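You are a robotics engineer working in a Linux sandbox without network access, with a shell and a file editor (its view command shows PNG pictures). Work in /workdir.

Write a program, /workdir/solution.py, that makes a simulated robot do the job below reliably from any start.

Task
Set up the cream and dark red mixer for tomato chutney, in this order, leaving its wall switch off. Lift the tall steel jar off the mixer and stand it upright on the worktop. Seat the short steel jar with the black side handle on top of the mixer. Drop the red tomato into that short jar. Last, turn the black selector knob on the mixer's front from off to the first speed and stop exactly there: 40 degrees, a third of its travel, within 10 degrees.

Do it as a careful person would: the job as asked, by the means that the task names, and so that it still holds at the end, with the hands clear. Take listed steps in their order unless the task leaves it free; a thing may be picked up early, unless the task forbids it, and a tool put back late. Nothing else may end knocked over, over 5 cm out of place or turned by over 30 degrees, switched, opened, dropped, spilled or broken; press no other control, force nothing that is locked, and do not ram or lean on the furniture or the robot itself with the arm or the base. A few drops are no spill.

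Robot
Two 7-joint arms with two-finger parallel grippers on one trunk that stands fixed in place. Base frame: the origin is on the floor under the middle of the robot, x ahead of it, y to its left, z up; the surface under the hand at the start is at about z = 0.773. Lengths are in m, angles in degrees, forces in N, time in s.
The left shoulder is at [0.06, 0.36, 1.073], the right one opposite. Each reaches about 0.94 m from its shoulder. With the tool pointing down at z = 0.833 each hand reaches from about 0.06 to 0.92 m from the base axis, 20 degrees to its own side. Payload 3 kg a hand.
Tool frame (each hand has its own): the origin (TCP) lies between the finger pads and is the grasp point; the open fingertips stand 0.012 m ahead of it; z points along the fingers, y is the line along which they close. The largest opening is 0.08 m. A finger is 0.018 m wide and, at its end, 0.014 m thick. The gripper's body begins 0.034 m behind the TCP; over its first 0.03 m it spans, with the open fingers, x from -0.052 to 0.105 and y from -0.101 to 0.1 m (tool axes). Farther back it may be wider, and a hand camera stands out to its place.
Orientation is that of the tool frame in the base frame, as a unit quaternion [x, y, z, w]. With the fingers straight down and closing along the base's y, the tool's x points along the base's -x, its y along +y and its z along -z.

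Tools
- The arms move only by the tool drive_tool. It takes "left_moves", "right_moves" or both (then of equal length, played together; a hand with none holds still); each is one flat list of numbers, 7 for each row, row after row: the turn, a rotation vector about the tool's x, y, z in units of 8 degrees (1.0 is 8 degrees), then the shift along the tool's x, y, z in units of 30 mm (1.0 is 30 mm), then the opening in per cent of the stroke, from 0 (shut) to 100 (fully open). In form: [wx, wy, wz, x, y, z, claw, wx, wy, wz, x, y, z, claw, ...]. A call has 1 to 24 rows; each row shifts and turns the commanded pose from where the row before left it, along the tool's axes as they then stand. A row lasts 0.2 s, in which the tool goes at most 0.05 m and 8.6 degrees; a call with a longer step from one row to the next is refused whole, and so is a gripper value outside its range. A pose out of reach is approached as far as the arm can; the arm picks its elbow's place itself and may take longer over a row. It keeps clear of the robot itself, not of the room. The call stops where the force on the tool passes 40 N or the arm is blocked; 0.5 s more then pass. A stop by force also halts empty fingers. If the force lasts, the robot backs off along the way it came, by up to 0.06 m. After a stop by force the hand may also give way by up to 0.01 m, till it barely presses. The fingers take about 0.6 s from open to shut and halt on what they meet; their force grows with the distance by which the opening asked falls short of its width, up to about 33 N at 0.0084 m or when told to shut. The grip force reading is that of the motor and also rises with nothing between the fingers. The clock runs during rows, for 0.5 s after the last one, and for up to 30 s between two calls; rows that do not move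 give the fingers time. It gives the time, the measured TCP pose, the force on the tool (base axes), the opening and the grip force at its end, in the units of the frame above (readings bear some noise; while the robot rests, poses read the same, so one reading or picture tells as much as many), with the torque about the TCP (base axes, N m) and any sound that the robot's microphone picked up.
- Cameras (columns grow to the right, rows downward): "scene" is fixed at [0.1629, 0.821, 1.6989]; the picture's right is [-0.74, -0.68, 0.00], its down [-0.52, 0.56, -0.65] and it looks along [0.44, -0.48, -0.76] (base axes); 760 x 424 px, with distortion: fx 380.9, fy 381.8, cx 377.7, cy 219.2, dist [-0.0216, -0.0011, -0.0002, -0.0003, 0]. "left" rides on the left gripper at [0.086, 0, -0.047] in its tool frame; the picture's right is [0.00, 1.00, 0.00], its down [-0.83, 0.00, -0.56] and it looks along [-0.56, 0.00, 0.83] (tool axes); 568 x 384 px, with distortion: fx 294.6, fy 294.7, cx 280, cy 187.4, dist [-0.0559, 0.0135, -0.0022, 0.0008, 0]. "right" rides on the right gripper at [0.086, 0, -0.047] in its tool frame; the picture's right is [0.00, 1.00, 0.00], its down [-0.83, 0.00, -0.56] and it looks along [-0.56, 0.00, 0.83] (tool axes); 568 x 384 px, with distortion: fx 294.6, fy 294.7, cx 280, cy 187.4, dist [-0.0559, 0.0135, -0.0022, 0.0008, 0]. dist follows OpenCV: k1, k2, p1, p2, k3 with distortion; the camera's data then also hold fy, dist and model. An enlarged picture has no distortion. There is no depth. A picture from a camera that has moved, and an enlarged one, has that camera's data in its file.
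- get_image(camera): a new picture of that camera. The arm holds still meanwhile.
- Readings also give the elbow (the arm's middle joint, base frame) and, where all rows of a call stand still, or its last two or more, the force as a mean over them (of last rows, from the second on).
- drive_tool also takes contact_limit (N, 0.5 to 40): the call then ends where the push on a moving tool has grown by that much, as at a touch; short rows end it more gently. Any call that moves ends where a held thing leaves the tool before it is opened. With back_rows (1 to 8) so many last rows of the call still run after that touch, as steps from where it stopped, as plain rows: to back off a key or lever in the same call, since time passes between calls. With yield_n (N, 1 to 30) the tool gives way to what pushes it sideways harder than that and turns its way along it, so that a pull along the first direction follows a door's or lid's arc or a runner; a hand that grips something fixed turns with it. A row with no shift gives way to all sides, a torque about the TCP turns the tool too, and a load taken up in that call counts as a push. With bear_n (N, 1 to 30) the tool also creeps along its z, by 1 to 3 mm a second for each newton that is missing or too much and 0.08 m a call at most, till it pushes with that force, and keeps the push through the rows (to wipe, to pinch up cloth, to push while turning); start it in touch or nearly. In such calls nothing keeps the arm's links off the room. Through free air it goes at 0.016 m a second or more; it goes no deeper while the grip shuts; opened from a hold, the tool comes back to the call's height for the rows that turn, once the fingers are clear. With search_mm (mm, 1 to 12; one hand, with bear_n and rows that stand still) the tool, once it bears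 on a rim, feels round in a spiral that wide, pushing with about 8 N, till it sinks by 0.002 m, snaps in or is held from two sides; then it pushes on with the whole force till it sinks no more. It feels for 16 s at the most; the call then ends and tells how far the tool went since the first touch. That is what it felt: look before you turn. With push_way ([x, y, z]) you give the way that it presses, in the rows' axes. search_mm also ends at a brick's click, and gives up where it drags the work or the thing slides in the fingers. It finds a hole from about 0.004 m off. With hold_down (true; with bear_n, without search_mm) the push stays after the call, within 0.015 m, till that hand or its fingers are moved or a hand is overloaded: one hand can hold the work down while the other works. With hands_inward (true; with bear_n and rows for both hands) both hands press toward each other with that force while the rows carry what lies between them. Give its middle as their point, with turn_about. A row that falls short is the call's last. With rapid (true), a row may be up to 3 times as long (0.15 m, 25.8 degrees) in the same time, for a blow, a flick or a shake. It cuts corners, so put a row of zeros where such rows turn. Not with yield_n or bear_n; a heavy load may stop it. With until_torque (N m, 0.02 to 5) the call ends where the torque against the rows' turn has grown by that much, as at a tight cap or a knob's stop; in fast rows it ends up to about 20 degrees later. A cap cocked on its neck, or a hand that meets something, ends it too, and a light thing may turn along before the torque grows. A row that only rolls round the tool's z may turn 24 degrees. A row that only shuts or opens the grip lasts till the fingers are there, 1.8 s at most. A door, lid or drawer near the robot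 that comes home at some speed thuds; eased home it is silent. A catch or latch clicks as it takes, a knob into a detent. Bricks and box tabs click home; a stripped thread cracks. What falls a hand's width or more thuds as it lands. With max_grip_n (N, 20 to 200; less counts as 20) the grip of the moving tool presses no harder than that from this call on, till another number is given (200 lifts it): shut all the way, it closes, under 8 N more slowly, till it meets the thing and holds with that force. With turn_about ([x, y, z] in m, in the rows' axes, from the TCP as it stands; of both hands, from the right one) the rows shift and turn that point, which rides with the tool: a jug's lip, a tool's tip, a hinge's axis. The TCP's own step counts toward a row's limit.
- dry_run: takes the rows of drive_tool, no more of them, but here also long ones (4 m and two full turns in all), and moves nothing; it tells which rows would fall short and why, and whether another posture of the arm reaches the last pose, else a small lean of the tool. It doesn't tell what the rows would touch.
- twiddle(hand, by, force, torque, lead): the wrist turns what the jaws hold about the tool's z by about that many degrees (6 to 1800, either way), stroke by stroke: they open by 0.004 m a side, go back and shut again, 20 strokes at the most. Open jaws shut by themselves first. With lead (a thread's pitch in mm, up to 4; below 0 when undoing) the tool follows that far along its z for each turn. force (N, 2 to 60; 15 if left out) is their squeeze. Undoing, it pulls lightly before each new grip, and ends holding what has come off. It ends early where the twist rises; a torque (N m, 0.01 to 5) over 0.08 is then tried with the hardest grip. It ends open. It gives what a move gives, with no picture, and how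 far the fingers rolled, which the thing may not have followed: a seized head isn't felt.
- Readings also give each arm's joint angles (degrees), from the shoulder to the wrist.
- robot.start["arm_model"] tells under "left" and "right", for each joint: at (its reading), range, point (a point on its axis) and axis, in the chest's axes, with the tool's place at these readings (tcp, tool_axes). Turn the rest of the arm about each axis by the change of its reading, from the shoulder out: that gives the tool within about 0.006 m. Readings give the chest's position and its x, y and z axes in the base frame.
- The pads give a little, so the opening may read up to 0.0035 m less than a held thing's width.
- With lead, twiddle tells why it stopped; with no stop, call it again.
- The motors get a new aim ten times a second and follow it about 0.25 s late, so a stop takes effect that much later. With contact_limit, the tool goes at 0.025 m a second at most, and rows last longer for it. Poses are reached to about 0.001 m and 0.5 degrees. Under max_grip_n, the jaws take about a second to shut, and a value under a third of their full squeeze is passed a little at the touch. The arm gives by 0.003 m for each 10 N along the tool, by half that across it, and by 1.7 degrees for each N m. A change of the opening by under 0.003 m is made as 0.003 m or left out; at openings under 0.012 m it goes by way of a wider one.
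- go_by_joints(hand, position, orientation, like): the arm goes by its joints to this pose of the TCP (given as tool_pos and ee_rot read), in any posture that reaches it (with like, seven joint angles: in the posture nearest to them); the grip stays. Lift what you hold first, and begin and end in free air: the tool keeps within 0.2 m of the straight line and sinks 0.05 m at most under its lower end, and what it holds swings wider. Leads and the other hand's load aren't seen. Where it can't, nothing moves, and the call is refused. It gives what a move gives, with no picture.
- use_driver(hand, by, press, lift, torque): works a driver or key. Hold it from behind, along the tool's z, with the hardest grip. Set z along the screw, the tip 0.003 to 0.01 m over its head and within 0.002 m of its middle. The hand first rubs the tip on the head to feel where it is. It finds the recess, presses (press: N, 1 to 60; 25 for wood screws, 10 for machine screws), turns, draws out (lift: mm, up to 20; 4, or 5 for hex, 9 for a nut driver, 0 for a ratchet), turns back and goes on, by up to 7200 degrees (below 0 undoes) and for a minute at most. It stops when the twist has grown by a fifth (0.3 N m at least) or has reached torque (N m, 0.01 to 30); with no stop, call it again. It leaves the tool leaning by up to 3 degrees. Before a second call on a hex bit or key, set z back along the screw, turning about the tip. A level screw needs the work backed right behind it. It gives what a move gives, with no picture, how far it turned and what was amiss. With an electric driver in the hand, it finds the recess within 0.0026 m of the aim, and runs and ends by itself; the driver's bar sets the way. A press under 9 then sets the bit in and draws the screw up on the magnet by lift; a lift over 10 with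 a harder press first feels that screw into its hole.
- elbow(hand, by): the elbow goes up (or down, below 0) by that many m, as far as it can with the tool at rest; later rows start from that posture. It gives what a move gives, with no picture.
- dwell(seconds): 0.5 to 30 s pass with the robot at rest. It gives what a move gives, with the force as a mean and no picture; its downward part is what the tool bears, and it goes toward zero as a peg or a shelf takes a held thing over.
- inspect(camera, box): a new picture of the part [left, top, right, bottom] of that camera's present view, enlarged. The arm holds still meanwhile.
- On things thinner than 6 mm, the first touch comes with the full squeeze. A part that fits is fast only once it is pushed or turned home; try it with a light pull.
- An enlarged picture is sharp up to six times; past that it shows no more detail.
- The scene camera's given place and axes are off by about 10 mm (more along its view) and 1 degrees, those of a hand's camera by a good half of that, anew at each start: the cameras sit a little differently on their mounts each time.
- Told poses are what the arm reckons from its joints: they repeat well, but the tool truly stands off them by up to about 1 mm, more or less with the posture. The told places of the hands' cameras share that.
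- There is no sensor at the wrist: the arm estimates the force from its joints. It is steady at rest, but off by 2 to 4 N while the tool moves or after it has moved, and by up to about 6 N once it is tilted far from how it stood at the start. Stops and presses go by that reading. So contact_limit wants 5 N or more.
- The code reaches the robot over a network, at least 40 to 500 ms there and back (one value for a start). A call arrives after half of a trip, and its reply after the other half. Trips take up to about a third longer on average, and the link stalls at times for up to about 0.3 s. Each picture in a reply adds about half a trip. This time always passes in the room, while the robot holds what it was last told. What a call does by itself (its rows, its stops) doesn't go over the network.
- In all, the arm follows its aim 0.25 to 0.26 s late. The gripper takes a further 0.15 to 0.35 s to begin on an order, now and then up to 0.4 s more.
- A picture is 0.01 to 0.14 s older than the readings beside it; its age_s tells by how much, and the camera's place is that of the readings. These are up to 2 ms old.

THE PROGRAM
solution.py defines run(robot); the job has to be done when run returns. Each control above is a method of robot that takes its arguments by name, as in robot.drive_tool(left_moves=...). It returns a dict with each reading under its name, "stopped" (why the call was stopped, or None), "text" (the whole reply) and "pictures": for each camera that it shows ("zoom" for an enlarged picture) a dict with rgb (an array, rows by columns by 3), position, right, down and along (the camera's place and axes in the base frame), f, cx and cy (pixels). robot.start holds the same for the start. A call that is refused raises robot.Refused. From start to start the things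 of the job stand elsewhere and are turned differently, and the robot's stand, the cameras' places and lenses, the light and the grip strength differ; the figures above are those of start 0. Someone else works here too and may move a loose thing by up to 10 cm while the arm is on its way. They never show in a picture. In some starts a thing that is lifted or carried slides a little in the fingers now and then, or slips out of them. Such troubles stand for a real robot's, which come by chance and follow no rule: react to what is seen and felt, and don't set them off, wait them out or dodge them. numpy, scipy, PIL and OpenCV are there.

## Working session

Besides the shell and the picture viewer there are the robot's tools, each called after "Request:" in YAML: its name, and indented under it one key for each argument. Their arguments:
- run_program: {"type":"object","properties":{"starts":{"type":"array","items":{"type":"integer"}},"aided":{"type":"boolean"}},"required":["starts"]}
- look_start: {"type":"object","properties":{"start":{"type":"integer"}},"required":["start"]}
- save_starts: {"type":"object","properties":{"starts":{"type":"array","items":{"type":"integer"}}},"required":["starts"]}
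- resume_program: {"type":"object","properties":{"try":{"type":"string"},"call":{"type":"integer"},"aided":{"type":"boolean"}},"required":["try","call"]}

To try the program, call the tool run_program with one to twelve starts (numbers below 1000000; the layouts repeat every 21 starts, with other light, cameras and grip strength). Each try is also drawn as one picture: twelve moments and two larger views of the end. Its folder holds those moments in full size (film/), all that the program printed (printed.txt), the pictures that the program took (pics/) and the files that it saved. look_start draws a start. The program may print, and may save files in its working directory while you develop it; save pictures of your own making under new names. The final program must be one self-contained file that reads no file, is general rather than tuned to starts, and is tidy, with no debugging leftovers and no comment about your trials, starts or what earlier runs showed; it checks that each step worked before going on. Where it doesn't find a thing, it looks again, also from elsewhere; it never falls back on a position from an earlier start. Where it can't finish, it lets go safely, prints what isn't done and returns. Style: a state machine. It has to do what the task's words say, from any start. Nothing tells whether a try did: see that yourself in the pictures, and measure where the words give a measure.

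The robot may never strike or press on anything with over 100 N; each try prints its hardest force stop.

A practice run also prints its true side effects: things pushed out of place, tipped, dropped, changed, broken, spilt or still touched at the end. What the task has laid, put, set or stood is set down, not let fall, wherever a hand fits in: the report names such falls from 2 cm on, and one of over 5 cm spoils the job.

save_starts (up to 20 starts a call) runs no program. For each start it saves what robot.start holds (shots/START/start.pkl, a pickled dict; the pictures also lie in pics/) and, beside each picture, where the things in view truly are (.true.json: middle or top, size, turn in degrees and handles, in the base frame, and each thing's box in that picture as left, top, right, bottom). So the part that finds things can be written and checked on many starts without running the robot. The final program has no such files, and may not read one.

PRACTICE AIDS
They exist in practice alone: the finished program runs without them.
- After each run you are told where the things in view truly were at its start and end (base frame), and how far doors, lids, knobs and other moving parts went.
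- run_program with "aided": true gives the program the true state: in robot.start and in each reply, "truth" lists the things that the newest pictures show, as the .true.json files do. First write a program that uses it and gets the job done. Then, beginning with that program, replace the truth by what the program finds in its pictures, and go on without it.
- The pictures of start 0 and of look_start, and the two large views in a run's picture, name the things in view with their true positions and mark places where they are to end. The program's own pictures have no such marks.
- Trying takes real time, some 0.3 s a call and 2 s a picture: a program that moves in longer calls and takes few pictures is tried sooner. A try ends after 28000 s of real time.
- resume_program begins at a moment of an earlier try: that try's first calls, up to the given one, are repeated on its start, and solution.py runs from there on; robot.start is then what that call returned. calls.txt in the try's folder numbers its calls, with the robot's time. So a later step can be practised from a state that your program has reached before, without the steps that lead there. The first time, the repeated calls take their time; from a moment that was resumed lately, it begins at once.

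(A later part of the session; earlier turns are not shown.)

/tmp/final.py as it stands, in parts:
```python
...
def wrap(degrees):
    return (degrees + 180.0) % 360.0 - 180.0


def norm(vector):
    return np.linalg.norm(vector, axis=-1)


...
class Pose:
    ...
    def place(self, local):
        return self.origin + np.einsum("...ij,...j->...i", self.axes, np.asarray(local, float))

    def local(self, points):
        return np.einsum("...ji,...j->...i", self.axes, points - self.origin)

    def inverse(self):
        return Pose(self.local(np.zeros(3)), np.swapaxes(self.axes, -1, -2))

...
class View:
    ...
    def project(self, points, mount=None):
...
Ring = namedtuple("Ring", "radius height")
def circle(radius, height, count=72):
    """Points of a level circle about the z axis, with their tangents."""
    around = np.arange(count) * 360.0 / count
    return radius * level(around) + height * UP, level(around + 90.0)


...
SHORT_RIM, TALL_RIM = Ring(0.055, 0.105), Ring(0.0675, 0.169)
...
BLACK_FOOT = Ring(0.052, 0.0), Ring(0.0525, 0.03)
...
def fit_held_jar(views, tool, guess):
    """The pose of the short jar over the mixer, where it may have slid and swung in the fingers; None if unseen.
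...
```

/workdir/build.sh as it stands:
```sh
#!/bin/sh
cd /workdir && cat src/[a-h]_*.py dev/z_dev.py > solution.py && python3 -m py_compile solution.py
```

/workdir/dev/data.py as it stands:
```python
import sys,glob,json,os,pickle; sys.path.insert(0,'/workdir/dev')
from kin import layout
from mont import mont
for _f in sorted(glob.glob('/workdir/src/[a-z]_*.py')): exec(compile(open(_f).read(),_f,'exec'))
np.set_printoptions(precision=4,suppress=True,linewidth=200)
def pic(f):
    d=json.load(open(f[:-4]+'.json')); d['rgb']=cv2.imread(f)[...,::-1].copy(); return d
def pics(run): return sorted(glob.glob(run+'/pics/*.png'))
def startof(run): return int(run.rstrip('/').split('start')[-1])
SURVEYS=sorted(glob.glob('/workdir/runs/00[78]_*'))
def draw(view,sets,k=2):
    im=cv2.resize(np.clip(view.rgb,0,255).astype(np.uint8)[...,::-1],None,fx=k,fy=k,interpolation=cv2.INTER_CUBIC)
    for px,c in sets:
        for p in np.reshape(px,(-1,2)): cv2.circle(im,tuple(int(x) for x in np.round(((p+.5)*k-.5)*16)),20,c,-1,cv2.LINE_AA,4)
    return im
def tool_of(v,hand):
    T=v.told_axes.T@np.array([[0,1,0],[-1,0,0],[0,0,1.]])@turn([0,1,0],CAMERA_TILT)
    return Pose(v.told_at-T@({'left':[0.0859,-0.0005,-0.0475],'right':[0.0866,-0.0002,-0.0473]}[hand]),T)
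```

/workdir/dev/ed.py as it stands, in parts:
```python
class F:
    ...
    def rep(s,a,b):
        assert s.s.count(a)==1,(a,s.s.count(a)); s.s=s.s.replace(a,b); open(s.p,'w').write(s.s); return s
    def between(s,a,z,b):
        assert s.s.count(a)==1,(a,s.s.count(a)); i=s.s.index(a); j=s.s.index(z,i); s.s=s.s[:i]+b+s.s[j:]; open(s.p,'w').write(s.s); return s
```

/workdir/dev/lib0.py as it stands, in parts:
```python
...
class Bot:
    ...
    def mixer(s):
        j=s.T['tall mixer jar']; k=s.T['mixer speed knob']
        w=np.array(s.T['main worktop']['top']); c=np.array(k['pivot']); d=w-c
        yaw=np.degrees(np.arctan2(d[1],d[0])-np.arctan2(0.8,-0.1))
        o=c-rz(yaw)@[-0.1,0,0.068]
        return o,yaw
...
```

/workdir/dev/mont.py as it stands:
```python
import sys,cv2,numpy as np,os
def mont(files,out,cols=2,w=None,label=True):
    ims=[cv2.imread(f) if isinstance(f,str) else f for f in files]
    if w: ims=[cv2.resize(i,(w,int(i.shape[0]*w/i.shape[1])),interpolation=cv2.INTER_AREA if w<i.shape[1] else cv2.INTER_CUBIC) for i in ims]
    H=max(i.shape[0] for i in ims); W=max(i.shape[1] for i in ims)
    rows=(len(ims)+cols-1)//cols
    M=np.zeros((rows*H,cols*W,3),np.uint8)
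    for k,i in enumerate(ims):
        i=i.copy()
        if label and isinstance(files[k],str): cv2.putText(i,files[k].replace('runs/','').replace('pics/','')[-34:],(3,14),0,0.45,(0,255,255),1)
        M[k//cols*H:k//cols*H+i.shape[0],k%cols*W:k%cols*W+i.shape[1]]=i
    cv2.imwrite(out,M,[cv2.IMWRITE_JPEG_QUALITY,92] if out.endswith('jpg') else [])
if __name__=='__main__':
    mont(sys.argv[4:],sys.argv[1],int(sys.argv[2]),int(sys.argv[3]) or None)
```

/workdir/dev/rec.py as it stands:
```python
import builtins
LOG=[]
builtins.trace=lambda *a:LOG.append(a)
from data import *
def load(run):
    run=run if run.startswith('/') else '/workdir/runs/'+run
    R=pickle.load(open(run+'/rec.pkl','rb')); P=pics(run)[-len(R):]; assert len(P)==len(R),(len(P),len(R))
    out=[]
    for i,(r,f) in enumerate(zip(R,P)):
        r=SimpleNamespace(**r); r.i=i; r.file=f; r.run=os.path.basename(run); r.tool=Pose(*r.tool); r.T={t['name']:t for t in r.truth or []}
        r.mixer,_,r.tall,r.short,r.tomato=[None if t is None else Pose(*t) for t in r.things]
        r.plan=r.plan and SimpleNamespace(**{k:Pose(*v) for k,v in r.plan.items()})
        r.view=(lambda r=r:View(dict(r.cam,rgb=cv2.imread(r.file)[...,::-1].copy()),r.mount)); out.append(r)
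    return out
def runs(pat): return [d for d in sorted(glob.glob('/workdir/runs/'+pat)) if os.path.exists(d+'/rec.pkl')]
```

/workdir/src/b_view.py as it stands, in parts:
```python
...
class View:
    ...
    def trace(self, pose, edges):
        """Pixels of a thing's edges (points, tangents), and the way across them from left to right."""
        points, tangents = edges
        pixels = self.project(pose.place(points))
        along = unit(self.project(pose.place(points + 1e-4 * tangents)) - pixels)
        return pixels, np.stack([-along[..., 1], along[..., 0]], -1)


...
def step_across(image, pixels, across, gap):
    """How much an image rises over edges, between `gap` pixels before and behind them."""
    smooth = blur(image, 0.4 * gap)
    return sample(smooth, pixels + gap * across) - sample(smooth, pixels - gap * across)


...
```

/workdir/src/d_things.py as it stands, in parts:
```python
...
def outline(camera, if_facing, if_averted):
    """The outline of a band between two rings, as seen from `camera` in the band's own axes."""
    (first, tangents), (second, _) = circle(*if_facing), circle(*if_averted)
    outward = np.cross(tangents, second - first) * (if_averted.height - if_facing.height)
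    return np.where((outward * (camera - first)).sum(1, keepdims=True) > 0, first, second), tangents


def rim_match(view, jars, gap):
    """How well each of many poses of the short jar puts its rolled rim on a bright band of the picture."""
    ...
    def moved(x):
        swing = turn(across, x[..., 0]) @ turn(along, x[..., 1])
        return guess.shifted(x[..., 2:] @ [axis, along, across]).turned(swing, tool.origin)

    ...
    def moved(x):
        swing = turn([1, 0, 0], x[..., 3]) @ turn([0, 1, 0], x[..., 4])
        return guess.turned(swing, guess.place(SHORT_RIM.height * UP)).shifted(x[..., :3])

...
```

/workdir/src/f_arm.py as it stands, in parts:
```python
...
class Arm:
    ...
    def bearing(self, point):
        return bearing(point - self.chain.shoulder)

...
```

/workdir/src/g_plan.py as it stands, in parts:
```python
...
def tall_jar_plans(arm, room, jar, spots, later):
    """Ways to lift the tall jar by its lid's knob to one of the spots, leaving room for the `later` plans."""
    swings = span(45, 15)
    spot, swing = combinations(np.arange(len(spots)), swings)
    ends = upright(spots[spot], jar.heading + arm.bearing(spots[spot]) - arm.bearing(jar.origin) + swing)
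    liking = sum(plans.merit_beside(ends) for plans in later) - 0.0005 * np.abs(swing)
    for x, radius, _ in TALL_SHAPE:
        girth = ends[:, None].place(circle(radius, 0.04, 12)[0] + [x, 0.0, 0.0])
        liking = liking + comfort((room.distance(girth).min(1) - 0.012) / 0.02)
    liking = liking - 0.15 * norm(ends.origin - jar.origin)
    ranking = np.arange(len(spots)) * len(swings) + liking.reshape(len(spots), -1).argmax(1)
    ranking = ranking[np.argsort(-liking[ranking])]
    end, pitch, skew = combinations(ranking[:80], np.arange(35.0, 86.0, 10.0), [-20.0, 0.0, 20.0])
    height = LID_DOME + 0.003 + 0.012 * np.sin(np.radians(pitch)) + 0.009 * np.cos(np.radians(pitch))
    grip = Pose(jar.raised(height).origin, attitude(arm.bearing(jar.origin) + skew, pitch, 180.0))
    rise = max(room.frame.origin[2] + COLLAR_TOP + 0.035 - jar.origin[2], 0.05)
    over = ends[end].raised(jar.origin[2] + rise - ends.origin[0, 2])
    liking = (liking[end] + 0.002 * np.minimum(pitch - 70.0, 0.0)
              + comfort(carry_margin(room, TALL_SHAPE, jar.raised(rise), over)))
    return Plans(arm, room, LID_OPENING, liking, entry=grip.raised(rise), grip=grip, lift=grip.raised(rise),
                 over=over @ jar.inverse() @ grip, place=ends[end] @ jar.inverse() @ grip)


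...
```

```bash
cd /workdir; cat src/d_things.py | sed -n 1,150p; cat dev/t_held.py
```

```text
# ---------------------------------------------------------------- jars, tomato and knob
# A jar's pose has the origin at its foot and the x axis towards its handle.

SHORT_RIM, TALL_RIM = Ring(0.055, 0.105), Ring(0.0675, 0.169)
RIM_OUTSIDE = Ring(0.055, 0.102), SHORT_RIM
RIM_INSIDE = Ring(0.0515, 0.105), Ring(0.0515, 0.104)
BLACK_FOOT = Ring(0.052, 0.0), Ring(0.0525, 0.03)
WALL_RADIUS = 0.05
LID_DOME = 0.189
TOMATO_RADIUS = 0.0265
TOMATO_MIDDLE = 0.0185


def find_ring(views, ring, around, reach, step=0.0015, least=0.45):
    """The foot of the upright thing near `around` that shows this pale ring; None if there is none."""
    offsets = vectors(span(reach[0] + ring.radius, step)[:, None], span(reach[1] + ring.radius, step), 0.0)
    grid = around.place(offsets) + ring.height * UP
    spokes = vectors(span(ring.radius + 0.004, step)[:, None], span(ring.radius + 0.004, step), 0.0)
    edge = np.exp(-0.5 * ((norm(spokes) - ring.radius - 0.0005) / 0.001) ** 2)
    band = np.abs(norm(spokes) - ring.radius + 0.005) < 0.003
    scores = []
    for view in views:
        pale = blur(np.log(view.rgb.min(2) + 15.0), max(0.5 * step * view.scale(grid.mean((0, 1))), 0.5))
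        slope = np.stack(np.gradient(blur(view.lay_out(pale, grid), 0.0015 / step), step), -1)
        slope = np.nan_to_num(slope / (norm(slope)[..., None] + 20.0))
        outward = sum(cv2.filter2D(slope[..., k], -1, edge * unit(spokes)[..., k] / edge.sum()) for k in (0, 1))
        tint = np.nan_to_num(view.lay_out(np.ptp(view.rgb, axis=2) / (view.rgb.max(2) + 20.0), grid))
        scores.append(-outward - cv2.filter2D(np.maximum(tint - 0.15, 0), -1, 1.5 * band / band.sum()))
    score = np.sort(scores, 0)[-3:].mean(0)
    trace("ring", ring.radius, round(float(score.max()), 2))
    if score.max() < least:
        return None
    peak = norm(offsets - offsets.reshape(-1, 3)[score.argmax()]) < 0.005
    return around.place(np.average(offsets[peak], 0, np.maximum(score[peak] - 0.85 * score.max(), 0)))


def find_on_mixer(views, ring, mixer):
    """The foot of a jar that stands in the mixer's seat or is perched on its collar; None if there is none."""
    seat = mixer.raised(SEAT_HEIGHT)
    foot = find_ring(views, ring, seat, (0.012, 0.012))
    if foot is not None and norm(foot - seat.origin) < SEAT_PLAY:
        return foot
    return find_ring(views, ring, mixer.raised(COLLAR_TOP), (0.07, 0.07))


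def find_handle(views, foot):
    """The heading of the short jar's handle, from its two edges and those of the blade in line with it."""
    headings = np.arange(0.0, 360.0, 2.0)
    bars = [(np.arange(0.060, 0.095, 0.003), 0.0072, 0.088), (span(0.026, 0.002), 0.0045, 0.038)]
    score = 0.0
    for view in views:
        shade = blur(view.shade, max(0.0005 * view.scale(foot), 0.6))
        for radii, half_width, height in bars:
            sides = np.multiply.outer([half_width - 0.0015, half_width + 0.0015], [-1.0, 1.0])
            points = vectors(radii[:, None], sides[..., None, None], height)
            inner, outer = sample(shade, view.project(upright(foot, headings).place(points)))
            left, right = np.abs(np.tanh((outer - inner) / 0.15).mean(1))
            score = score + np.sqrt(left * right) + 0.25 * (left + right)
    return headings[score.argmax()]


def outline(camera, if_facing, if_averted):
    """The outline of a band between two rings, as seen from `camera` in the band's own axes."""
    (first, tangents), (second, _) = circle(*if_facing), circle(*if_averted)
    outward = np.cross(tangents, second - first) * (if_averted.height - if_facing.height)
    return np.where((outward * (camera - first)).sum(1, keepdims=True) > 0, first, second), tangents


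def rim_match(view, jars, gap):
    """How well each of many poses of the short jar puts its rolled rim on a bright band of the picture."""
    camera = jars.local(view.at).mean(0)
    score = 0.0
    for band, weight in ((RIM_OUTSIDE, -0.55), (RIM_INSIDE, 0.45)):
        points, tangents = outline(camera, *band)
        shown = view.inside(view.project(jars[:20, None].place(points))).any(0)
        pixels, across = view.trace(jars[:, None], (points[shown], tangents[shown]))
        seen = view.inside(pixels)
        steps = np.tanh(step_across(view.shade, pixels, across, gap) / 0.5)
        score = score + weight * (steps * seen).sum(1) / (seen.sum(1) + 2.0)
    return score


def foot_match(view, light, jars, gap):
    """How well each of many poses of the short jar puts its foot on the border between black and the mixer."""
    camera = jars.local(view.at).mean(0)
    points, tangents = outline(camera, *BLACK_FOOT)
    near = np.abs(wrap(bearing(points) - bearing(camera))) < 45.0
    pixels, across = view.trace(jars[:, None], (points[near], tangents[near]))
    return np.tanh(step_across(light, pixels, across, gap) / 0.8).mean(1)


def search(rate, spread, count):
    """The numbers that `rate` likes best, and their score, by a random search that narrows down."""
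    random = np.random.default_rng(0)
    trials = random.normal(0.0, spread, (count, len(spread)))
    for gap in np.geomspace(3.5, 1.3, 16):
        score = rate(trials, gap)
        best = trials[np.argsort(-score)[:60]]
        steps = random.multivariate_normal(0 * best[0], 0.6 * np.cov(best.T) + np.diag(spread) ** 2 / 2000.0, 600)
        trials = np.r_[best, best[random.integers(30, size=len(steps))] + steps]
    return best[:10].mean(0), score.max()


def fit_held_jar(views, tool, guess):
    """The pose of the short jar over the mixer, where it may have slid and swung in the fingers; None if unseen.

    `tool` goes with the last view. The others only fill in the shadows behind the jar's foot.
    """
    view = views[-1]
    light = np.log(np.clip(np.max([each.rgb[..., 0] + each.red for each in views], 0), 30.0, 140.0))
    across, axis = tool.axes[:, 1], guess.axes[:, 2]
    along = unit(np.cross(across, axis))

    def moved(x):
        swing = turn(across, x[..., 0]) @ turn(along, x[..., 1])
        return guess.shifted(x[..., 2:] @ [axis, along, across]).turned(swing, tool.origin)

    def rate(trials, gap):
        jars = moved(trials)
        wall, lean = norm(jars.local(tool.origin)[:, :2]) - WALL_RADIUS, jars.axes[..., 2] @ across
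        strain = (wall / 0.002) ** 2 + (lean / 0.08) ** 2
        return rim_match(view, jars, 2.0 * gap) + foot_match(view, light, jars, 1.2 * gap) - 0.02 * strain

    x, score = search(rate, [9.0, 3.5, 0.008, 0.005, 0.001], 20000)
    trace("fit", score, rim_match(view, moved(x)[None], 2.6), foot_match(view, light, moved(x)[None], 1.5))
    return moved(x) if score > 0.6 else None


def fit_standing_jar(views, guess, reach, rise=0.0005, tilt=0.3):
    """The pose of the short jar by its rim, about as far from `guess` as the other figures say; None if unseen."""
    def moved(x):
        swing = turn([1, 0, 0], x[..., 3]) @ turn([0, 1, 0], x[..., 4])
        return guess.turned(swing, guess.place(SHORT_RIM.height * UP)).shifted(x[..., :3])

    def rate(trials, gap):
        return np.mean([rim_match(view, moved(trials), gap) for view in views], 0) - 0.0001 * moved(trials).tilt ** 2

    x, score = search(rate, [reach, reach, rise, tilt, tilt], 6000)
    trace("standing", score, x)
    return moved(x) if score > 0.35 else None


def tomato_red(view):
    red, green, blue = np.moveaxis(blur(view.rgb, 0.8), -1, 0)
    return (red > 1.55 * np.maximum(green, blue) + 8.0) & (np.abs(green - blue - 0.06 * red) < 0.17 * red)


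def red_balls(view, worktop):
from rec import *
for run in sum([runs(a) for a in sys.argv[1:]],[]):
    R=[r for r in load(run) if r.state=='seat_short_jar']
    if len(R)<2: continue
    a,r=R[:2]; held=r.plan.grip.inverse()@r.short; T=r.T.get('small mixer jar'); s=''
    for vs in ([r.view()],[a.view(),r.view()]):
        LOG.clear(); j=fit_held_jar(vs,r.tool,r.tool@held)
        s+=' | %s foot %s tilt %.1f err %s'%(np.hstack(LOG[-1][2:]).round(2),(1000*r.mixer.local(j.origin)).round(1)[:2],j.tilt,((j.place([.0245,0,.0525])-T['centre'])*1000).round(1))
    print(r.run,'true tilt',T['tilt'],s)
```

```bash
cd /workdir; cat > solution.py <<'E'
import numpy as np
from scipy.spatial.transform import Rotation
def run(robot):
    s=robot.start
    h='right' if s['right_width']<0.07 else 'left'
    R=Rotation.from_quat(s[h+'_ee_rot']).as_matrix(); z0=s[h+'_tool_pos'][2]
    z=[0]
    def go(steps,claw,tag='',**o):
        rows=[float(x) for st in steps for x in (0,0,0,*(np.array(st)@R/0.03),claw)]
        r=robot.drive_tool(**{h+'_moves':rows},**o); z[0]=r[h+'_tool_pos'][2]-z0
        if tag: print(tag,round(1000*z[0],1),r[h+'_force'],r[h+'_width'],r[h+'_grip_force'],(r['stopped'] or '')[:50])
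        return r
    for claw in (100,75,52):
        go([[0,0,0]]*3,claw)
        go([[0,0,-0.001]]*20,claw,'touch %d'%claw,contact_limit=6)
        go([[0,0,-z[0]/2]]*2,claw)
    for up in (0.008,0.012,0.015,0.017,0.019,0.021):
        go([[0,0,(up-z[0])/3]]*3,75)
        go([[0,0,0]]*2,0,'grip')
        go([[0,0,0.002]]*3,0,' lift')
        go([[0,0,(up-z[0])/3]]*3,0)
        go([[0,0,0]]*2,75)
E
```

```text
(no output)
```

Request:
resume_program:
  try: "056_start218"
  call: 31

```text
start 218: the program ran to its end; ended at 118 s after 39 calls; force stops 0; side effects: none; picture: runs/060_start218/film.png
truly, at the start (base frame, m): tall mixer jar middle [0.816, -0.235, 1.016], turned -3.0 degrees; main worktop top [0.64, 0.577, 0.771], turned -3.0 degrees; small mixer jar middle [0.395, -0.007, 0.823], turned -157.0 degrees; mixer jar seat top [0.792, -0.234, 0.931], turned -3.0 degrees; ripe tomato middle [0.27, -0.257, 0.789], turned -155.0 degrees; mixer speed knob middle [0.68, -0.227, 0.839], turned to 0.0 degrees (shut 0.0, open 120.0); tall mixer jar lid middle [0.792, -0.234, 1.122], turned -3.0 degrees; puri press lid middle [0.638, 0.249, 0.895], turned to 110.0 degrees (shut 0.0, open 110.0); pressure cooker lid middle [0.515, -0.564, 1.066], turned 147.0 degrees; kadhi ladle middle [0.941, 0.198, 1.245], turned -93.0 degrees; brass pestle middle [0.7, 0.072, 0.858], turned -3.0 degrees; brass mortar middle [0.592, 0.109, 0.814], turned -3.0 degrees; flour sieve middle [0.947, 0.315, 1.301], turned -93.0 degrees
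truly, at the end (base frame, m): tall mixer jar middle [0.813, -0.235, 1.016], turned -3.0 degrees; main worktop top [0.64, 0.577, 0.771], turned -3.0 degrees; small mixer jar middle [0.395, -0.007, 0.823], turned -157.0 degrees; mixer jar seat top [0.792, -0.234, 0.931], turned -3.0 degrees; ripe tomato middle [0.27, -0.257, 0.789], turned -155.0 degrees; mixer speed knob middle [0.68, -0.227, 0.839], turned to 0.0 degrees (shut 0.0, open 120.0); tall mixer jar lid middle [0.788, -0.234, 1.122], turned -3.0 degrees; mixer grinder plug middle [0.941, -0.383, 0.946], turned -93.0 degrees; mixer grinder middle [0.792, -0.234, 0.862], turned -93.0 degrees; mixer grinder cord middle [0.925, -0.338, 0.807]; peppercorn cup middle [0.753, -0.051, 0.809], turned 2.0 degrees; pressure cooker lid middle [0.515, -0.564, 1.066], turned 147.0 degrees
truly, parts that move: mixer speed knob turns from 0 (shut) to 120 (open) degrees: 0 at the start, 0 to 0 on the way, 0 at the end; puri press lid turns from 0 (shut) to 110 (open) degrees: 110 at the start, 110 to 110 on the way, 110 at the end; mixer wall switch turns from -11 (shut) to 11 (open) degrees: -11 at the start, -11 to -11 on the way, -11 at the end; coconut scraper crank turns from 0 (shut) to 360 (open) degrees: -0.4 at the start, -0.4 to -0.4 on the way, -0.4 at the end
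touch 100 -5.4 [-0.4, 1.7, 0.9] 0.08 0.0 stopped in row 9 (right hand): the force on the to
touch 75 -4.5 [-0.5, -3.5, 2.4] 0.0601 0.2 stopped in row 9 (right hand): the force on the to
touch 52 -3.9 [-1.1, -1.4, 1.0] 0.0421 0.1 stopped in row 10 (right hand): the force on the t
grip 8.3 [-2.5, 0.2, -2.2] 0.0316 28.9 
 lift 12.6 [-2.3, -1.4, -7.8] 0.0316 28.6 
grip 13.4 [0.3, 0.6, -1.9] 0.0308 28.8 
 lift 16.8 [-1.4, -1.3, -6.2] 0.0308 29.0 
grip 16.1 [-2.1, 0.2, -0.6] 0.0304 28.8 
 lift 19.4 [-0.6, 0.7, 2.0] 0.0 20.6 stopped in row 3 (right hand): the held thing left
grip 11.6 [-0.8, -1.5, -0.7] 0.0312 29.4 
 lift 15.1 [-0.7, -0.1, -7.3] 0.0312 29.4 
grip 19.4 [-0.1, -0.9, -2.4] 0.0 22.3 
 lift 24.5 [-0.8, -0.5, -0.8] 0.0 22.6 
grip 20.3 [-1.6, -0.2, -0.1] 0.0 22.4 
 lift 27.0 [-0.4, -0.1, -1.9] 0.0 21.8
```

```bash
cd /workdir; ./build.sh; cat dev/rec.py; cat > /tmp/t3.py <<'E'
from rec import *
from mont import mont
R=[r for r in load('058_start227') if r.state=='seat_short_jar']
print(len(R))
ims=[]
for k in (0,1,12,13,24,25):
    r=R[k]; held=r.plan.grip.inverse()@r.short
    vs=[R[k-1].view(),r.view()] if k%2 else [r.view()]
    LOG.clear(); j=fit_held_jar(vs,r.tool,r.tool@held); print(k,LOG[-1],r.mixer.local(j.origin),j.tilt)
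    v=vs[-1]; im=np.ascontiguousarray(v.rgb[...,::-1]).clip(0,255).astype(np.uint8)
    for ring in (SHORT_RIM,)+BLACK_FOOT:
        for p in v.project(j.place(circle(*ring)[0]))[::2]:
            if np.isfinite(p).all() and abs(p).max()<2000: cv2.circle(im,tuple(p.round().astype(int)),1,(0,255,0),-1)
    ims.append(im)
mont(ims,'/tmp/m3.jpg',2)
E
cd dev; PYTHONPATH=.:$PYTHONPATH python /tmp/t3.py
```

```text
import builtins
LOG=[]
builtins.trace=lambda *a:LOG.append(a)
from data import *
def load(run):
    run=run if run.startswith('/') else '/workdir/runs/'+run
    R=pickle.load(open(run+'/rec.pkl','rb')); P=pics(run)[-len(R):]; assert len(P)==len(R),(len(P),len(R))
    out=[]
    for i,(r,f) in enumerate(zip(R,P)):
        r=SimpleNamespace(**r); r.i=i; r.file=f; r.run=os.path.basename(run); r.tool=Pose(*r.tool); r.T={t['name']:t for t in r.truth or []}
        r.mixer,_,r.tall,r.short,r.tomato=[None if t is None else Pose(*t) for t in r.things]
        r.plan=r.plan and SimpleNamespace(**{k:Pose(*v) for k,v in r.plan.items()})
        r.view=(lambda r=r:View(dict(r.cam,rgb=cv2.imread(r.file)[...,::-1].copy()),r.mount)); out.append(r)
    return out
def runs(pat): return [d for d in sorted(glob.glob('/workdir/runs/'+pat)) if os.path.exists(d+'/rec.pkl')]
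27
0 ('fit', np.float64(0.7763243265765912), array([0.4992]), array([0.3031], dtype=float32)) [-0.0045  0.0257  0.2167] 5.125118654023404
1 ('fit', np.float64(0.771737100605865), array([0.534]), array([0.2552], dtype=float32)) [-0.0183  0.016   0.2263] 8.123557950067317
12 ('fit', np.float64(0.8492925220147953), array([0.4675]), array([0.3956], dtype=float32)) [-0.0177  0.0151  0.2207] 10.322314136079733
13 ('fit', np.float64(0.8239433748376095), array([0.441]), array([0.3889], dtype=float32)) [-0.0089  0.0228  0.2182] 0.7044825547143063
24 ('fit', np.float64(1.1472255426334765), array([0.5547]), array([0.618], dtype=float32)) [-0.0135  0.0396  0.2114] 4.372787820751564
25 ('fit', np.float64(1.174885252323716), array([0.5898]), array([0.6108], dtype=float32)) [-0.0073  0.0239  0.2196] 0.17472109751149048
```

View /tmp/m3.jpg

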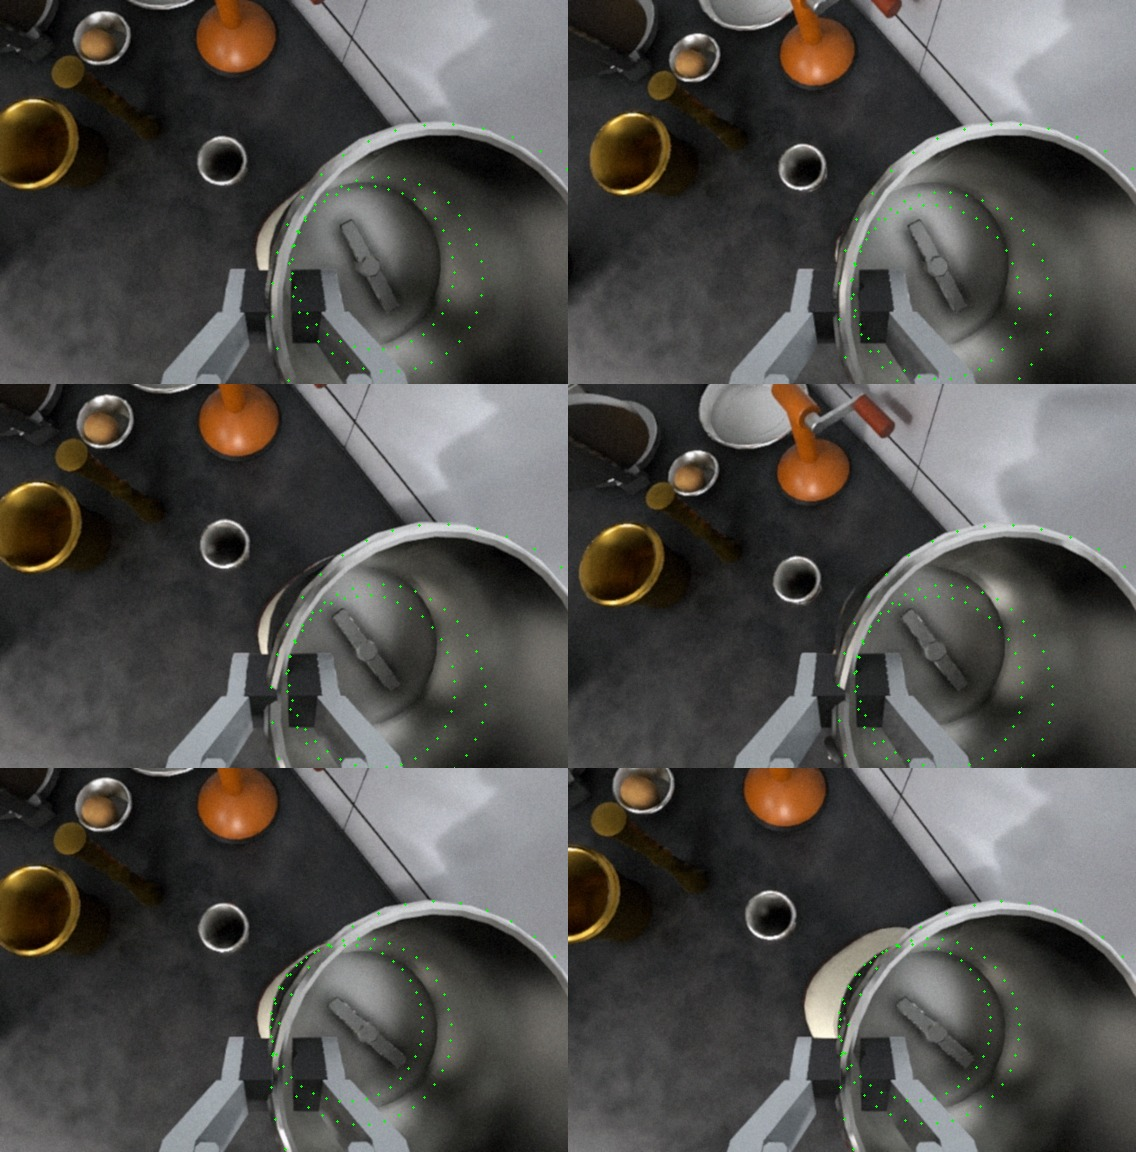

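```bash
cd /workdir; sed -n 1,139p src/b_view.py; cat > /tmp/t4.py <<'E'
from rec import *
rs=np.arange(0.028,0.046,0.001); hs=np.arange(0.026,0.045,0.002)
S=[];cache=[]
for run in runs('05[1-8]*')+runs('048*'):
    R=[r for r in load(run) if r.state=='seat_short_jar']
    if len(R)<2: continue
    a,r=R[:2]; held=r.plan.grip.inverse()@r.short
    pitch=r.plan.grip.tilt-90
    if pitch>58 or '227' in run: continue
    v=r.view(); j=fit_held_jar([a.view(),v],r.tool,r.tool@held)
    cam=j.local(v.at); M=np.zeros((2,len(hs),len(rs)))
    for i,h in enumerate(hs):
        for k,rad in enumerate(rs):
            p,t=circle(rad,h); q=p+(cam-p)*(0.103-h)/(cam[2]-h); vis=norm(q[:,:2])<0.049
            px,ac=v.trace(j,(p,t)); s=np.tanh(step_across(v.shade,px,ac,1.5)/0.15)
            M[0,i,k]=(np.abs(s)*vis).sum()/(vis.sum()+1); M[1,i,k]=(s*vis).sum()/(vis.sum()+1)
    i,k=np.unravel_index(M[0].argmax(),M[0].shape)
    print(r.run,round(pitch),hs[i].round(3),rs[k].round(3),M[:,i,k].round(2),vis.mean().round(2)); S.append(M)
np.set_printoptions(linewidth=200)
print((np.mean(S,0)[0]*100).round().astype(int))
E
cd dev; PYTHONPATH=.:$PYTHONPATH python /tmp/t4.py
```

```text
# ---------------------------------------------------------------- pictures

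class View:
    """A picture and its camera. `mount` (turn, shift) corrects how the camera sits."""

    def __init__(self, picture, mount):
        self.rgb = np.asarray(picture["rgb"], np.float32)
        self.told_at = np.array(picture["position"], float)
        self.told_axes = np.array([picture[name] for name in ("right", "down", "along")], float)
        self.focal = np.array([picture["f"], picture.get("fy", picture["f"])], float)
        self.middle = np.array([picture["cx"], picture["cy"]], float)
        self.lens = np.array(picture.get("dist", np.zeros(5)), float)
        self.size = np.array(self.rgb.shape[1::-1])
        self.mount = mount
        self.grey = self.rgb.mean(2)
        spread = np.ptp(self.rgb, axis=2) / (self.rgb.max(2) + 1.0)
        neutral = (spread < 0.35) & (self.grey > 25) & (self.grey < 240)
        cast = self.rgb[neutral].mean(0) if neutral.any() else np.ones(3)
        self.rgb = self.rgb * (cast.mean() / cast).astype(np.float32)
        self.red = self.rgb[..., 0] - self.rgb[..., 1]
        self.shade = np.log(self.grey + 15.0)

    def camera(self, mount=None):
        mount = self.mount if mount is None else mount
        axes = Rotation.from_rotvec(mount[:3]).as_matrix() @ self.told_axes
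        return self.told_at + mount[3:] @ self.told_axes, axes

    @property
    def at(self):
        return self.camera()[0]

    def project(self, points, mount=None):
        at, axes = self.camera(mount)
        local = (points - at) @ axes.T
        depth = np.maximum(local[..., 2], 1e-3)
        x, y = np.clip(local[..., 0] / depth, -1.6, 1.6), np.clip(local[..., 1] / depth, -1.6, 1.6)
        k1, k2, p1, p2, k3 = self.lens
        r = x * x + y * y
        radial = 1 + r * (k1 + r * (k2 + r * k3))
        bent = [x * radial + 2 * p1 * x * y + p2 * (r + 2 * x * x),
                y * radial + p1 * (r + 2 * y * y) + 2 * p2 * x * y]
        return self.middle + self.focal * np.stack(bent, -1)

    def rays(self, pixels):
        flat = (np.reshape(pixels, (-1, 1, 2)) - self.middle) / self.focal
        flat = cv2.undistortPoints(flat, np.eye(3), self.lens)[:, 0]
        return unit(np.c_[flat, np.ones(len(flat))] @ self.camera()[1])

    def scale(self, point):
        """Pixels to the metre at a point."""
        at, axes = self.camera()
        return self.focal[0] / max((point - at) @ axes[2], 0.02)

    def inside(self, pixels, border=2):
        return ((pixels >= border) & (pixels <= self.size - 1 - border)).all(-1)

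    def lay_out(self, image, points):
        """The image's values at a grid of points; NaN where they are out of sight."""
        pixels = self.project(points).astype(np.float32)
        return cv2.remap(image, pixels, None, cv2.INTER_LINEAR, borderValue=np.nan)

    def trace(self, pose, edges):
        """Pixels of a thing's edges (points, tangents), and the way across them from left to right."""
        points, tangents = edges
        pixels = self.project(pose.place(points))
        along = unit(self.project(pose.place(points + 1e-4 * tangents)) - pixels)
        return pixels, np.stack([-along[..., 1], along[..., 0]], -1)


def sample(image, pixels):
    return ndimage.map_coordinates(image, [pixels[..., 1], pixels[..., 0]], order=1, mode="nearest")


def blur(image, sigma):
    return cv2.GaussianBlur(image, (0, 0), sigma)


def step_across(image, pixels, across, gap):
    """How much an image rises over edges, between `gap` pixels before and behind them."""
    smooth = blur(image, 0.4 * gap)
    return sample(smooth, pixels + gap * across) - sample(smooth, pixels - gap * across)


Ring = namedtuple("Ring", "radius height")


def circle(radius, height, count=72):
    """Points of a level circle about the z axis, with their tangents."""
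    around = np.arange(count) * 360.0 / count
    return radius * level(around) + height * UP, level(around + 90.0)


def line(start, end, count):
    return np.linspace(start, end, count), np.tile(unit(np.subtract(end, start)), (count, 1))


def joined(curves):
    return [np.concatenate(part) for part in zip(*curves)]


def rise(image, sections):
    slope = ndimage.gaussian_filter1d(sample(image, sections), 2.0, order=1, mode="nearest")
    return np.maximum(slope, 0.0)


def dark_to_light(view, sections):
    return rise(view.grey, sections)


def red_to_cream(view, sections):
    return np.sqrt(rise(view.rgb[..., 1], sections) * rise(-view.red, sections))


class Sighting:
    """Where one picture shows a thing's edges, looked for within `reach` of where `pose` has them."""

    def __init__(self, view, pose, edges, reach, change, tolerance):
        pixels, across = view.trace(pose, edges)
        scale = view.scale(pose.place(edges[0].mean(0)))
        offsets = span(max(reach * scale, 3.0), 0.5)
        response = change(view, pixels[:, None] + offsets[:, None] * across[:, None])
        best = response[:, 1:-1].argmax(1) + 1
        before, top, after = (response[np.arange(len(best)), best + k] for k in (-1, 0, 1))
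        part = np.clip(0.5 * (after - before) / np.maximum(2 * top - before - after, 1e-6), -1, 1)
        pixels = pixels + (offsets[best] + 0.5 * part)[:, None] * across
        clear = (top > 2.0) & (top >= before) & (top >= after) & view.inside(pixels, 4)
        self.view, self.pose, self.noise = view, pose, max(tolerance * scale, 0.5)
        self.points, self.pixels, self.across = edges[0][clear], pixels[clear], across[clear]

    def misfit(self, pose, mount=None):
        offset = self.view.project(pose.place(self.points), mount) - self.pixels
        return (offset * self.across).sum(1) / self.noise


def tame(misfit, width):
    """Misfits squashed so that least squares pays little heed to outliers."""
    return np.sign(misfit) * width * np.sqrt(np.log1p((misfit / width) ** 2))
051_start80 55 0.028 0.042 [ 0.54 -0.44] 0.58
051_start83 55 0.03 0.045 [0.73 0.58] 0.76
056_start217 55 0.028 0.045 [0.64 0.56] 0.64
056_start219 50 0.03 0.045 [0.67 0.48] 0.78
058_start225 50 0.032 0.045 [0.71 0.53] 0.78
058_start230 55 0.028 0.045 [0.67 0.58] 0.67
048_start62 55 0.028 0.045 [0.69 0.58] 0.74
[[25 25 24 23 22 21 21 20 20 19 20 19 20 28 43 53 54 49]
 [24 25 24 24 22 21 20 19 19 19 17 19 28 43 53 51 46 61]
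 [24 26 25 23 22 20 19 19 18 16 20 29 42 51 50 48 58 62]
 [25 26 24 22 21 20 19 17 16 21 30 41 47 49 51 56 59 54]
 [25 24 23 22 21 20 17 18 23 31 38 44 47 53 55 56 50 40]
 [23 23 23 22 20 18 20 24 30 35 40 44 51 53 52 47 39 31]
 [23 23 24 21 21 23 26 30 34 39 43 47 50 48 43 38 32 27]
 [23 24 22 24 26 29 28 33 38 41 45 46 45 41 37 33 29 26]
 [22 25 26 28 30 32 34 37 40 41 41 41 39 35 32 31 27 25]
 [24 28 30 30 34 35 36 38 38 37 38 37 34 31 30 29 27 27]]
```

```bash
cd /workdir; cp -r src /tmp/src_058; cd dev; PYTHONPATH=.:$PYTHONPATH python t_held.py '04[78]*' '051*' > /tmp/held_old.txt 2>&1; cat > /tmp/e1.py <<'E'
from ed import F
F('d_things.py').rep('''BLACK_FOOT = Ring(0.052, 0.0), Ring(0.0525, 0.03)
''','''BLACK_FOOT = Ring(0.052, 0.0), Ring(0.0525, 0.03)
JAR_FLOOR = Ring(0.045, 0.029)
''').between('def foot_match','def search','''def past_rim(view, jars, points):
    """How far outside the short jar's rim the lines of sight to some of its points pass, for each of many poses."""
    sight = jars.local(view.at)[:, None] - points
    crossing = points + sight * (SHORT_RIM.height - points[:, 2:]) / sight[..., 2:]
    return norm(crossing[..., :2]) - SHORT_RIM.radius


def foot_match(view, light, jars, gap):
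    """How well each of many poses of the short jar puts its foot on the border between black and the mixer."""
    camera = jars.local(view.at).mean(0)
    points, tangents = outline(camera, *BLACK_FOOT)
    near = np.abs(wrap(bearing(points) - bearing(camera))) < 45.0
    pixels, across = view.trace(jars[:, None], (points[near], tangents[near]))
    shown = past_rim(view, jars, points[near]) > 0.0005
    return (shown * np.tanh(step_across(light, pixels, across, gap) / 0.8)).mean(1)


def floor_match(view, jars, gap):
    """How well each of many poses of the short jar puts its inner floor on a disc that is brighter than the wall."""
    edge = circle(*JAR_FLOOR, 36)
    pixels, across = view.trace(jars[:, None], edge)
    shown = past_rim(view, jars, edge[0]) < -0.006
    return (shown * np.tanh(step_across(view.shade, pixels, across, gap) / 0.2)).mean(1)


''').rep('''        return rim_match(view, jars, 2.0 * gap) + foot_match(view, light, jars, 1.2 * gap) - 0.02 * strain
''','''        base = foot_match(view, light, jars, 1.2 * gap) + floor_match(view, jars, 1.2 * gap)
        return rim_match(view, jars, 2.0 * gap) + base - 0.02 * strain
''').rep('foot_match(view, light, moved(x)[None], 1.5))','foot_match(view, light, moved(x)[None], 1.5), floor_match(view, moved(x)[None], 1.5))')
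F('g_plan.py').rep('LID_DOME + 0.003 + 0.012','LID_DOME + 0.012')
E
cat ed.py; PYTHONPATH=.:$PYTHONPATH python /tmp/e1.py; cd ..; ./build.sh; sed -n '/^def past_rim/,/^def search/p' src/d_things.py | tail -8; cd dev;  PYTHONPATH=.:$PYTHONPATH python /tmp/t3.py; PYTHONPATH=.:$PYTHONPATH python t_held.py '04[78]*' '051*' > /tmp/held_new.txt 2>&1; wc -l /tmp/held_*.txt
```

```text
class F:
    def __init__(s,p): s.p='/workdir/src/'+p; s.s=open(s.p).read()
    def rep(s,a,b):
        assert s.s.count(a)==1,(a,s.s.count(a)); s.s=s.s.replace(a,b); open(s.p,'w').write(s.s); return s
    def between(s,a,z,b):
        assert s.s.count(a)==1,(a,s.s.count(a)); i=s.s.index(a); j=s.s.index(z,i); s.s=s.s[:i]+b+s.s[j:]; open(s.p,'w').write(s.s); return s
    """How well each of many poses of the short jar puts its inner floor on a disc that is brighter than the wall."""
    edge = circle(*JAR_FLOOR, 36)
    pixels, across = view.trace(jars[:, None], edge)
    shown = past_rim(view, jars, edge[0]) < -0.006
    return (shown * np.tanh(step_across(view.shade, pixels, across, gap) / 0.2)).mean(1)


def search(rate, spread, count):
27
0 ('fit', np.float64(1.4023914546752774), array([0.5989]), array([0.4714], dtype=float32), array([0.348], dtype=float32)) [-0.0129  0.0391  0.2164] 4.211274736657628
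1 ('fit', np.float64(1.303286187960734), array([0.5796]), array([0.402], dtype=float32), array([0.3448], dtype=float32)) [-0.0163  0.0363  0.2212] 8.718790029231068
12 ('fit', np.float64(1.4042623238356282), array([0.4821]), array([0.5398], dtype=float32), array([0.3731], dtype=float32)) [-0.0137  0.0412  0.2117] 4.972841996664421
13 ('fit', np.float64(1.3415561122144017), array([0.4594]), array([0.5383], dtype=float32), array([0.3638], dtype=float32)) [-0.0043  0.0503  0.2148] 14.299058798955716
24 ('fit', np.float64(1.5695330027257521), array([0.5188]), array([0.6322], dtype=float32), array([0.4332], dtype=float32)) [-0.0133  0.0398  0.2118] 4.258948468864728
25 ('fit', np.float64(1.543348526415451), array([0.5556]), array([0.6431], dtype=float32), array([0.3586], dtype=float32)) [-0.0076  0.0239  0.2207] 0.31103955453105175
   34 /tmp/held_new.txt
   34 /tmp/held_old.txt
   68 total
```

View /tmp/m3.jpg

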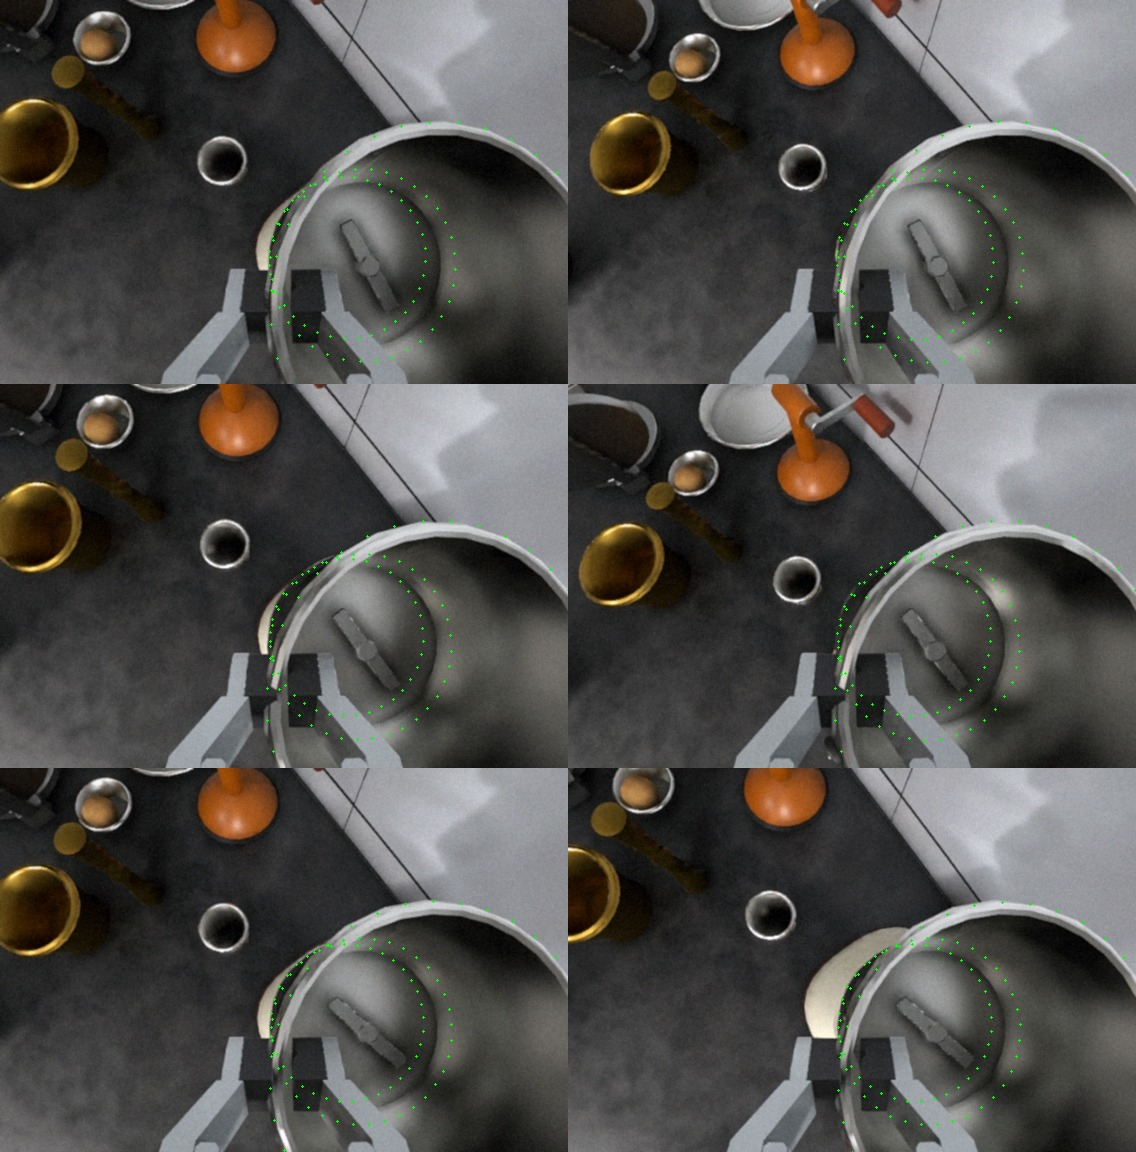

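```bash
cd /workdir; cat > /tmp/t5.py <<'E'
import re,numpy as np
for f in ('old','new'):
    E=[]
    for l in open('/tmp/held_%s.txt'%f):
        e=[np.array(x.split(),float) for x in re.findall(r'err \[(.*?)\]',l)]
        if len(e)==2: E.append(e)
    E=np.array(E); n=np.linalg.norm(E[...,:2],axis=-1)
    print(f,len(E),'rms',np.sqrt((n**2).mean(0)).round(2),'max',n.max(0).round(1),np.sort(n[:,1])[-5:].round(1))
E
python /tmp/t5.py; tail -2 /tmp/held_new.txt; tail -1 runs/058_start223/calls.txt; cp solution.py /tmp/dev_solution.py; printf 'def run(robot):\n    robot.get_image(camera="scene")\n' > solution.py; grep -n "151.5" runs/058_start223/calls.txt
```

```text
old 34 rms [2.33 2.29] max [4.7 4.8] [3.7 3.8 4.6 4.7 4.8]
new 34 rms [2.31 2.33] max [4.6 4.7] [3.9 3.9 4.6 4.7 4.7]
051_start92 true tilt 0  | [0.32 0.48 0.06] foot [17.  18.5] tilt 2.4 err [ -4.   -2.2 -10. ] | [0.32 0.73 0.06] foot [16.9 18.5] tilt 2.3 err [ -4.   -2.2 -10. ]
051_start93 true tilt 1  | [0.68 0.61 0.21] foot [ 11.5 -22.4] tilt 0.4 err [-3.5  1.3  4.3] | [0.68 0.66 0.21] foot [ 11.5 -22.4] tilt 0.4 err [-3.6  1.4  4.2]
128 253.8 s get_image
60:60 151.5 s drive_tool
```

Request:
resume_program:
  try: "058_start223"
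  call: 64
  aided: true

```text
start 223: the program ran to its end; ended at 159 s after 1 calls; force stops 0; side effects: wet jar tipped; wet jar was dropped, not set down; picture: runs/061_start223/film.png
truly, at the start (base frame, m): tall mixer jar middle [0.833, -0.376, 1.029], turned -1.0 degrees; main worktop top [0.628, 0.429, 0.783], turned -1.0 degrees; small mixer jar middle [0.512, -0.166, 0.836], turned 175.0 degrees; mixer jar seat top [0.808, -0.375, 0.943], turned -1.0 degrees; ripe tomato middle [0.439, -0.302, 0.801], turned 110.0 degrees; mixer speed knob middle [0.697, -0.373, 0.851], turned to 0.0 degrees (shut 0.0, open 120.0); tall mixer jar lid middle [0.808, -0.375, 1.135], turned -1.0 degrees; puri press lid middle [0.637, 0.102, 0.907], turned to 110.0 degrees (shut 0.0, open 110.0); kadhi ladle middle [0.942, 0.061, 1.258], turned -91.0 degrees; pressure cooker lid middle [0.543, -0.715, 1.079], turned 149.0 degrees
truly, at the end (base frame, m): tall mixer jar middle [0.355, -0.566, 0.831], turned -99.0 degrees; main worktop top [0.628, 0.429, 0.783], turned -1.0 degrees; small mixer jar middle [0.512, -0.166, 0.836], turned 175.0 degrees; mixer jar seat top [0.808, -0.375, 0.943], turned -1.0 degrees; ripe tomato middle [0.439, -0.302, 0.801], turned 110.0 degrees; mixer speed knob middle [0.697, -0.373, 0.851], turned to -0.0 degrees (shut 0.0, open 120.0); mixer coupler middle [0.808, -0.375, 0.947], turned to 0.0 degrees (shut 0.0, open 360.0); pressure cooker lid middle [0.543, -0.715, 1.079], turned 149.0 degrees
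truly, parts that move: mixer speed knob turns from 0 (shut) to 120 (open) degrees: 0 at the start, 0 to 0 on the way, -0 at the end; puri press lid turns from 0 (shut) to 110 (open) degrees: 110 at the start, 110 to 110 on the way, 110 at the end; mixer wall switch turns from -11 (shut) to 11 (open) degrees: -11 at the start, -11 to -11 on the way, -11 at the end; coconut scraper crank turns from 0 (shut) to 360 (open) degrees: -0.4 at the start, -0.4 to -0.4 on the way, -0.4 at the end; mixer coupler turns from 0 (shut) to 360 (open) degrees: 0 at the start, 0 to 0 on the way, 0 at the end
```

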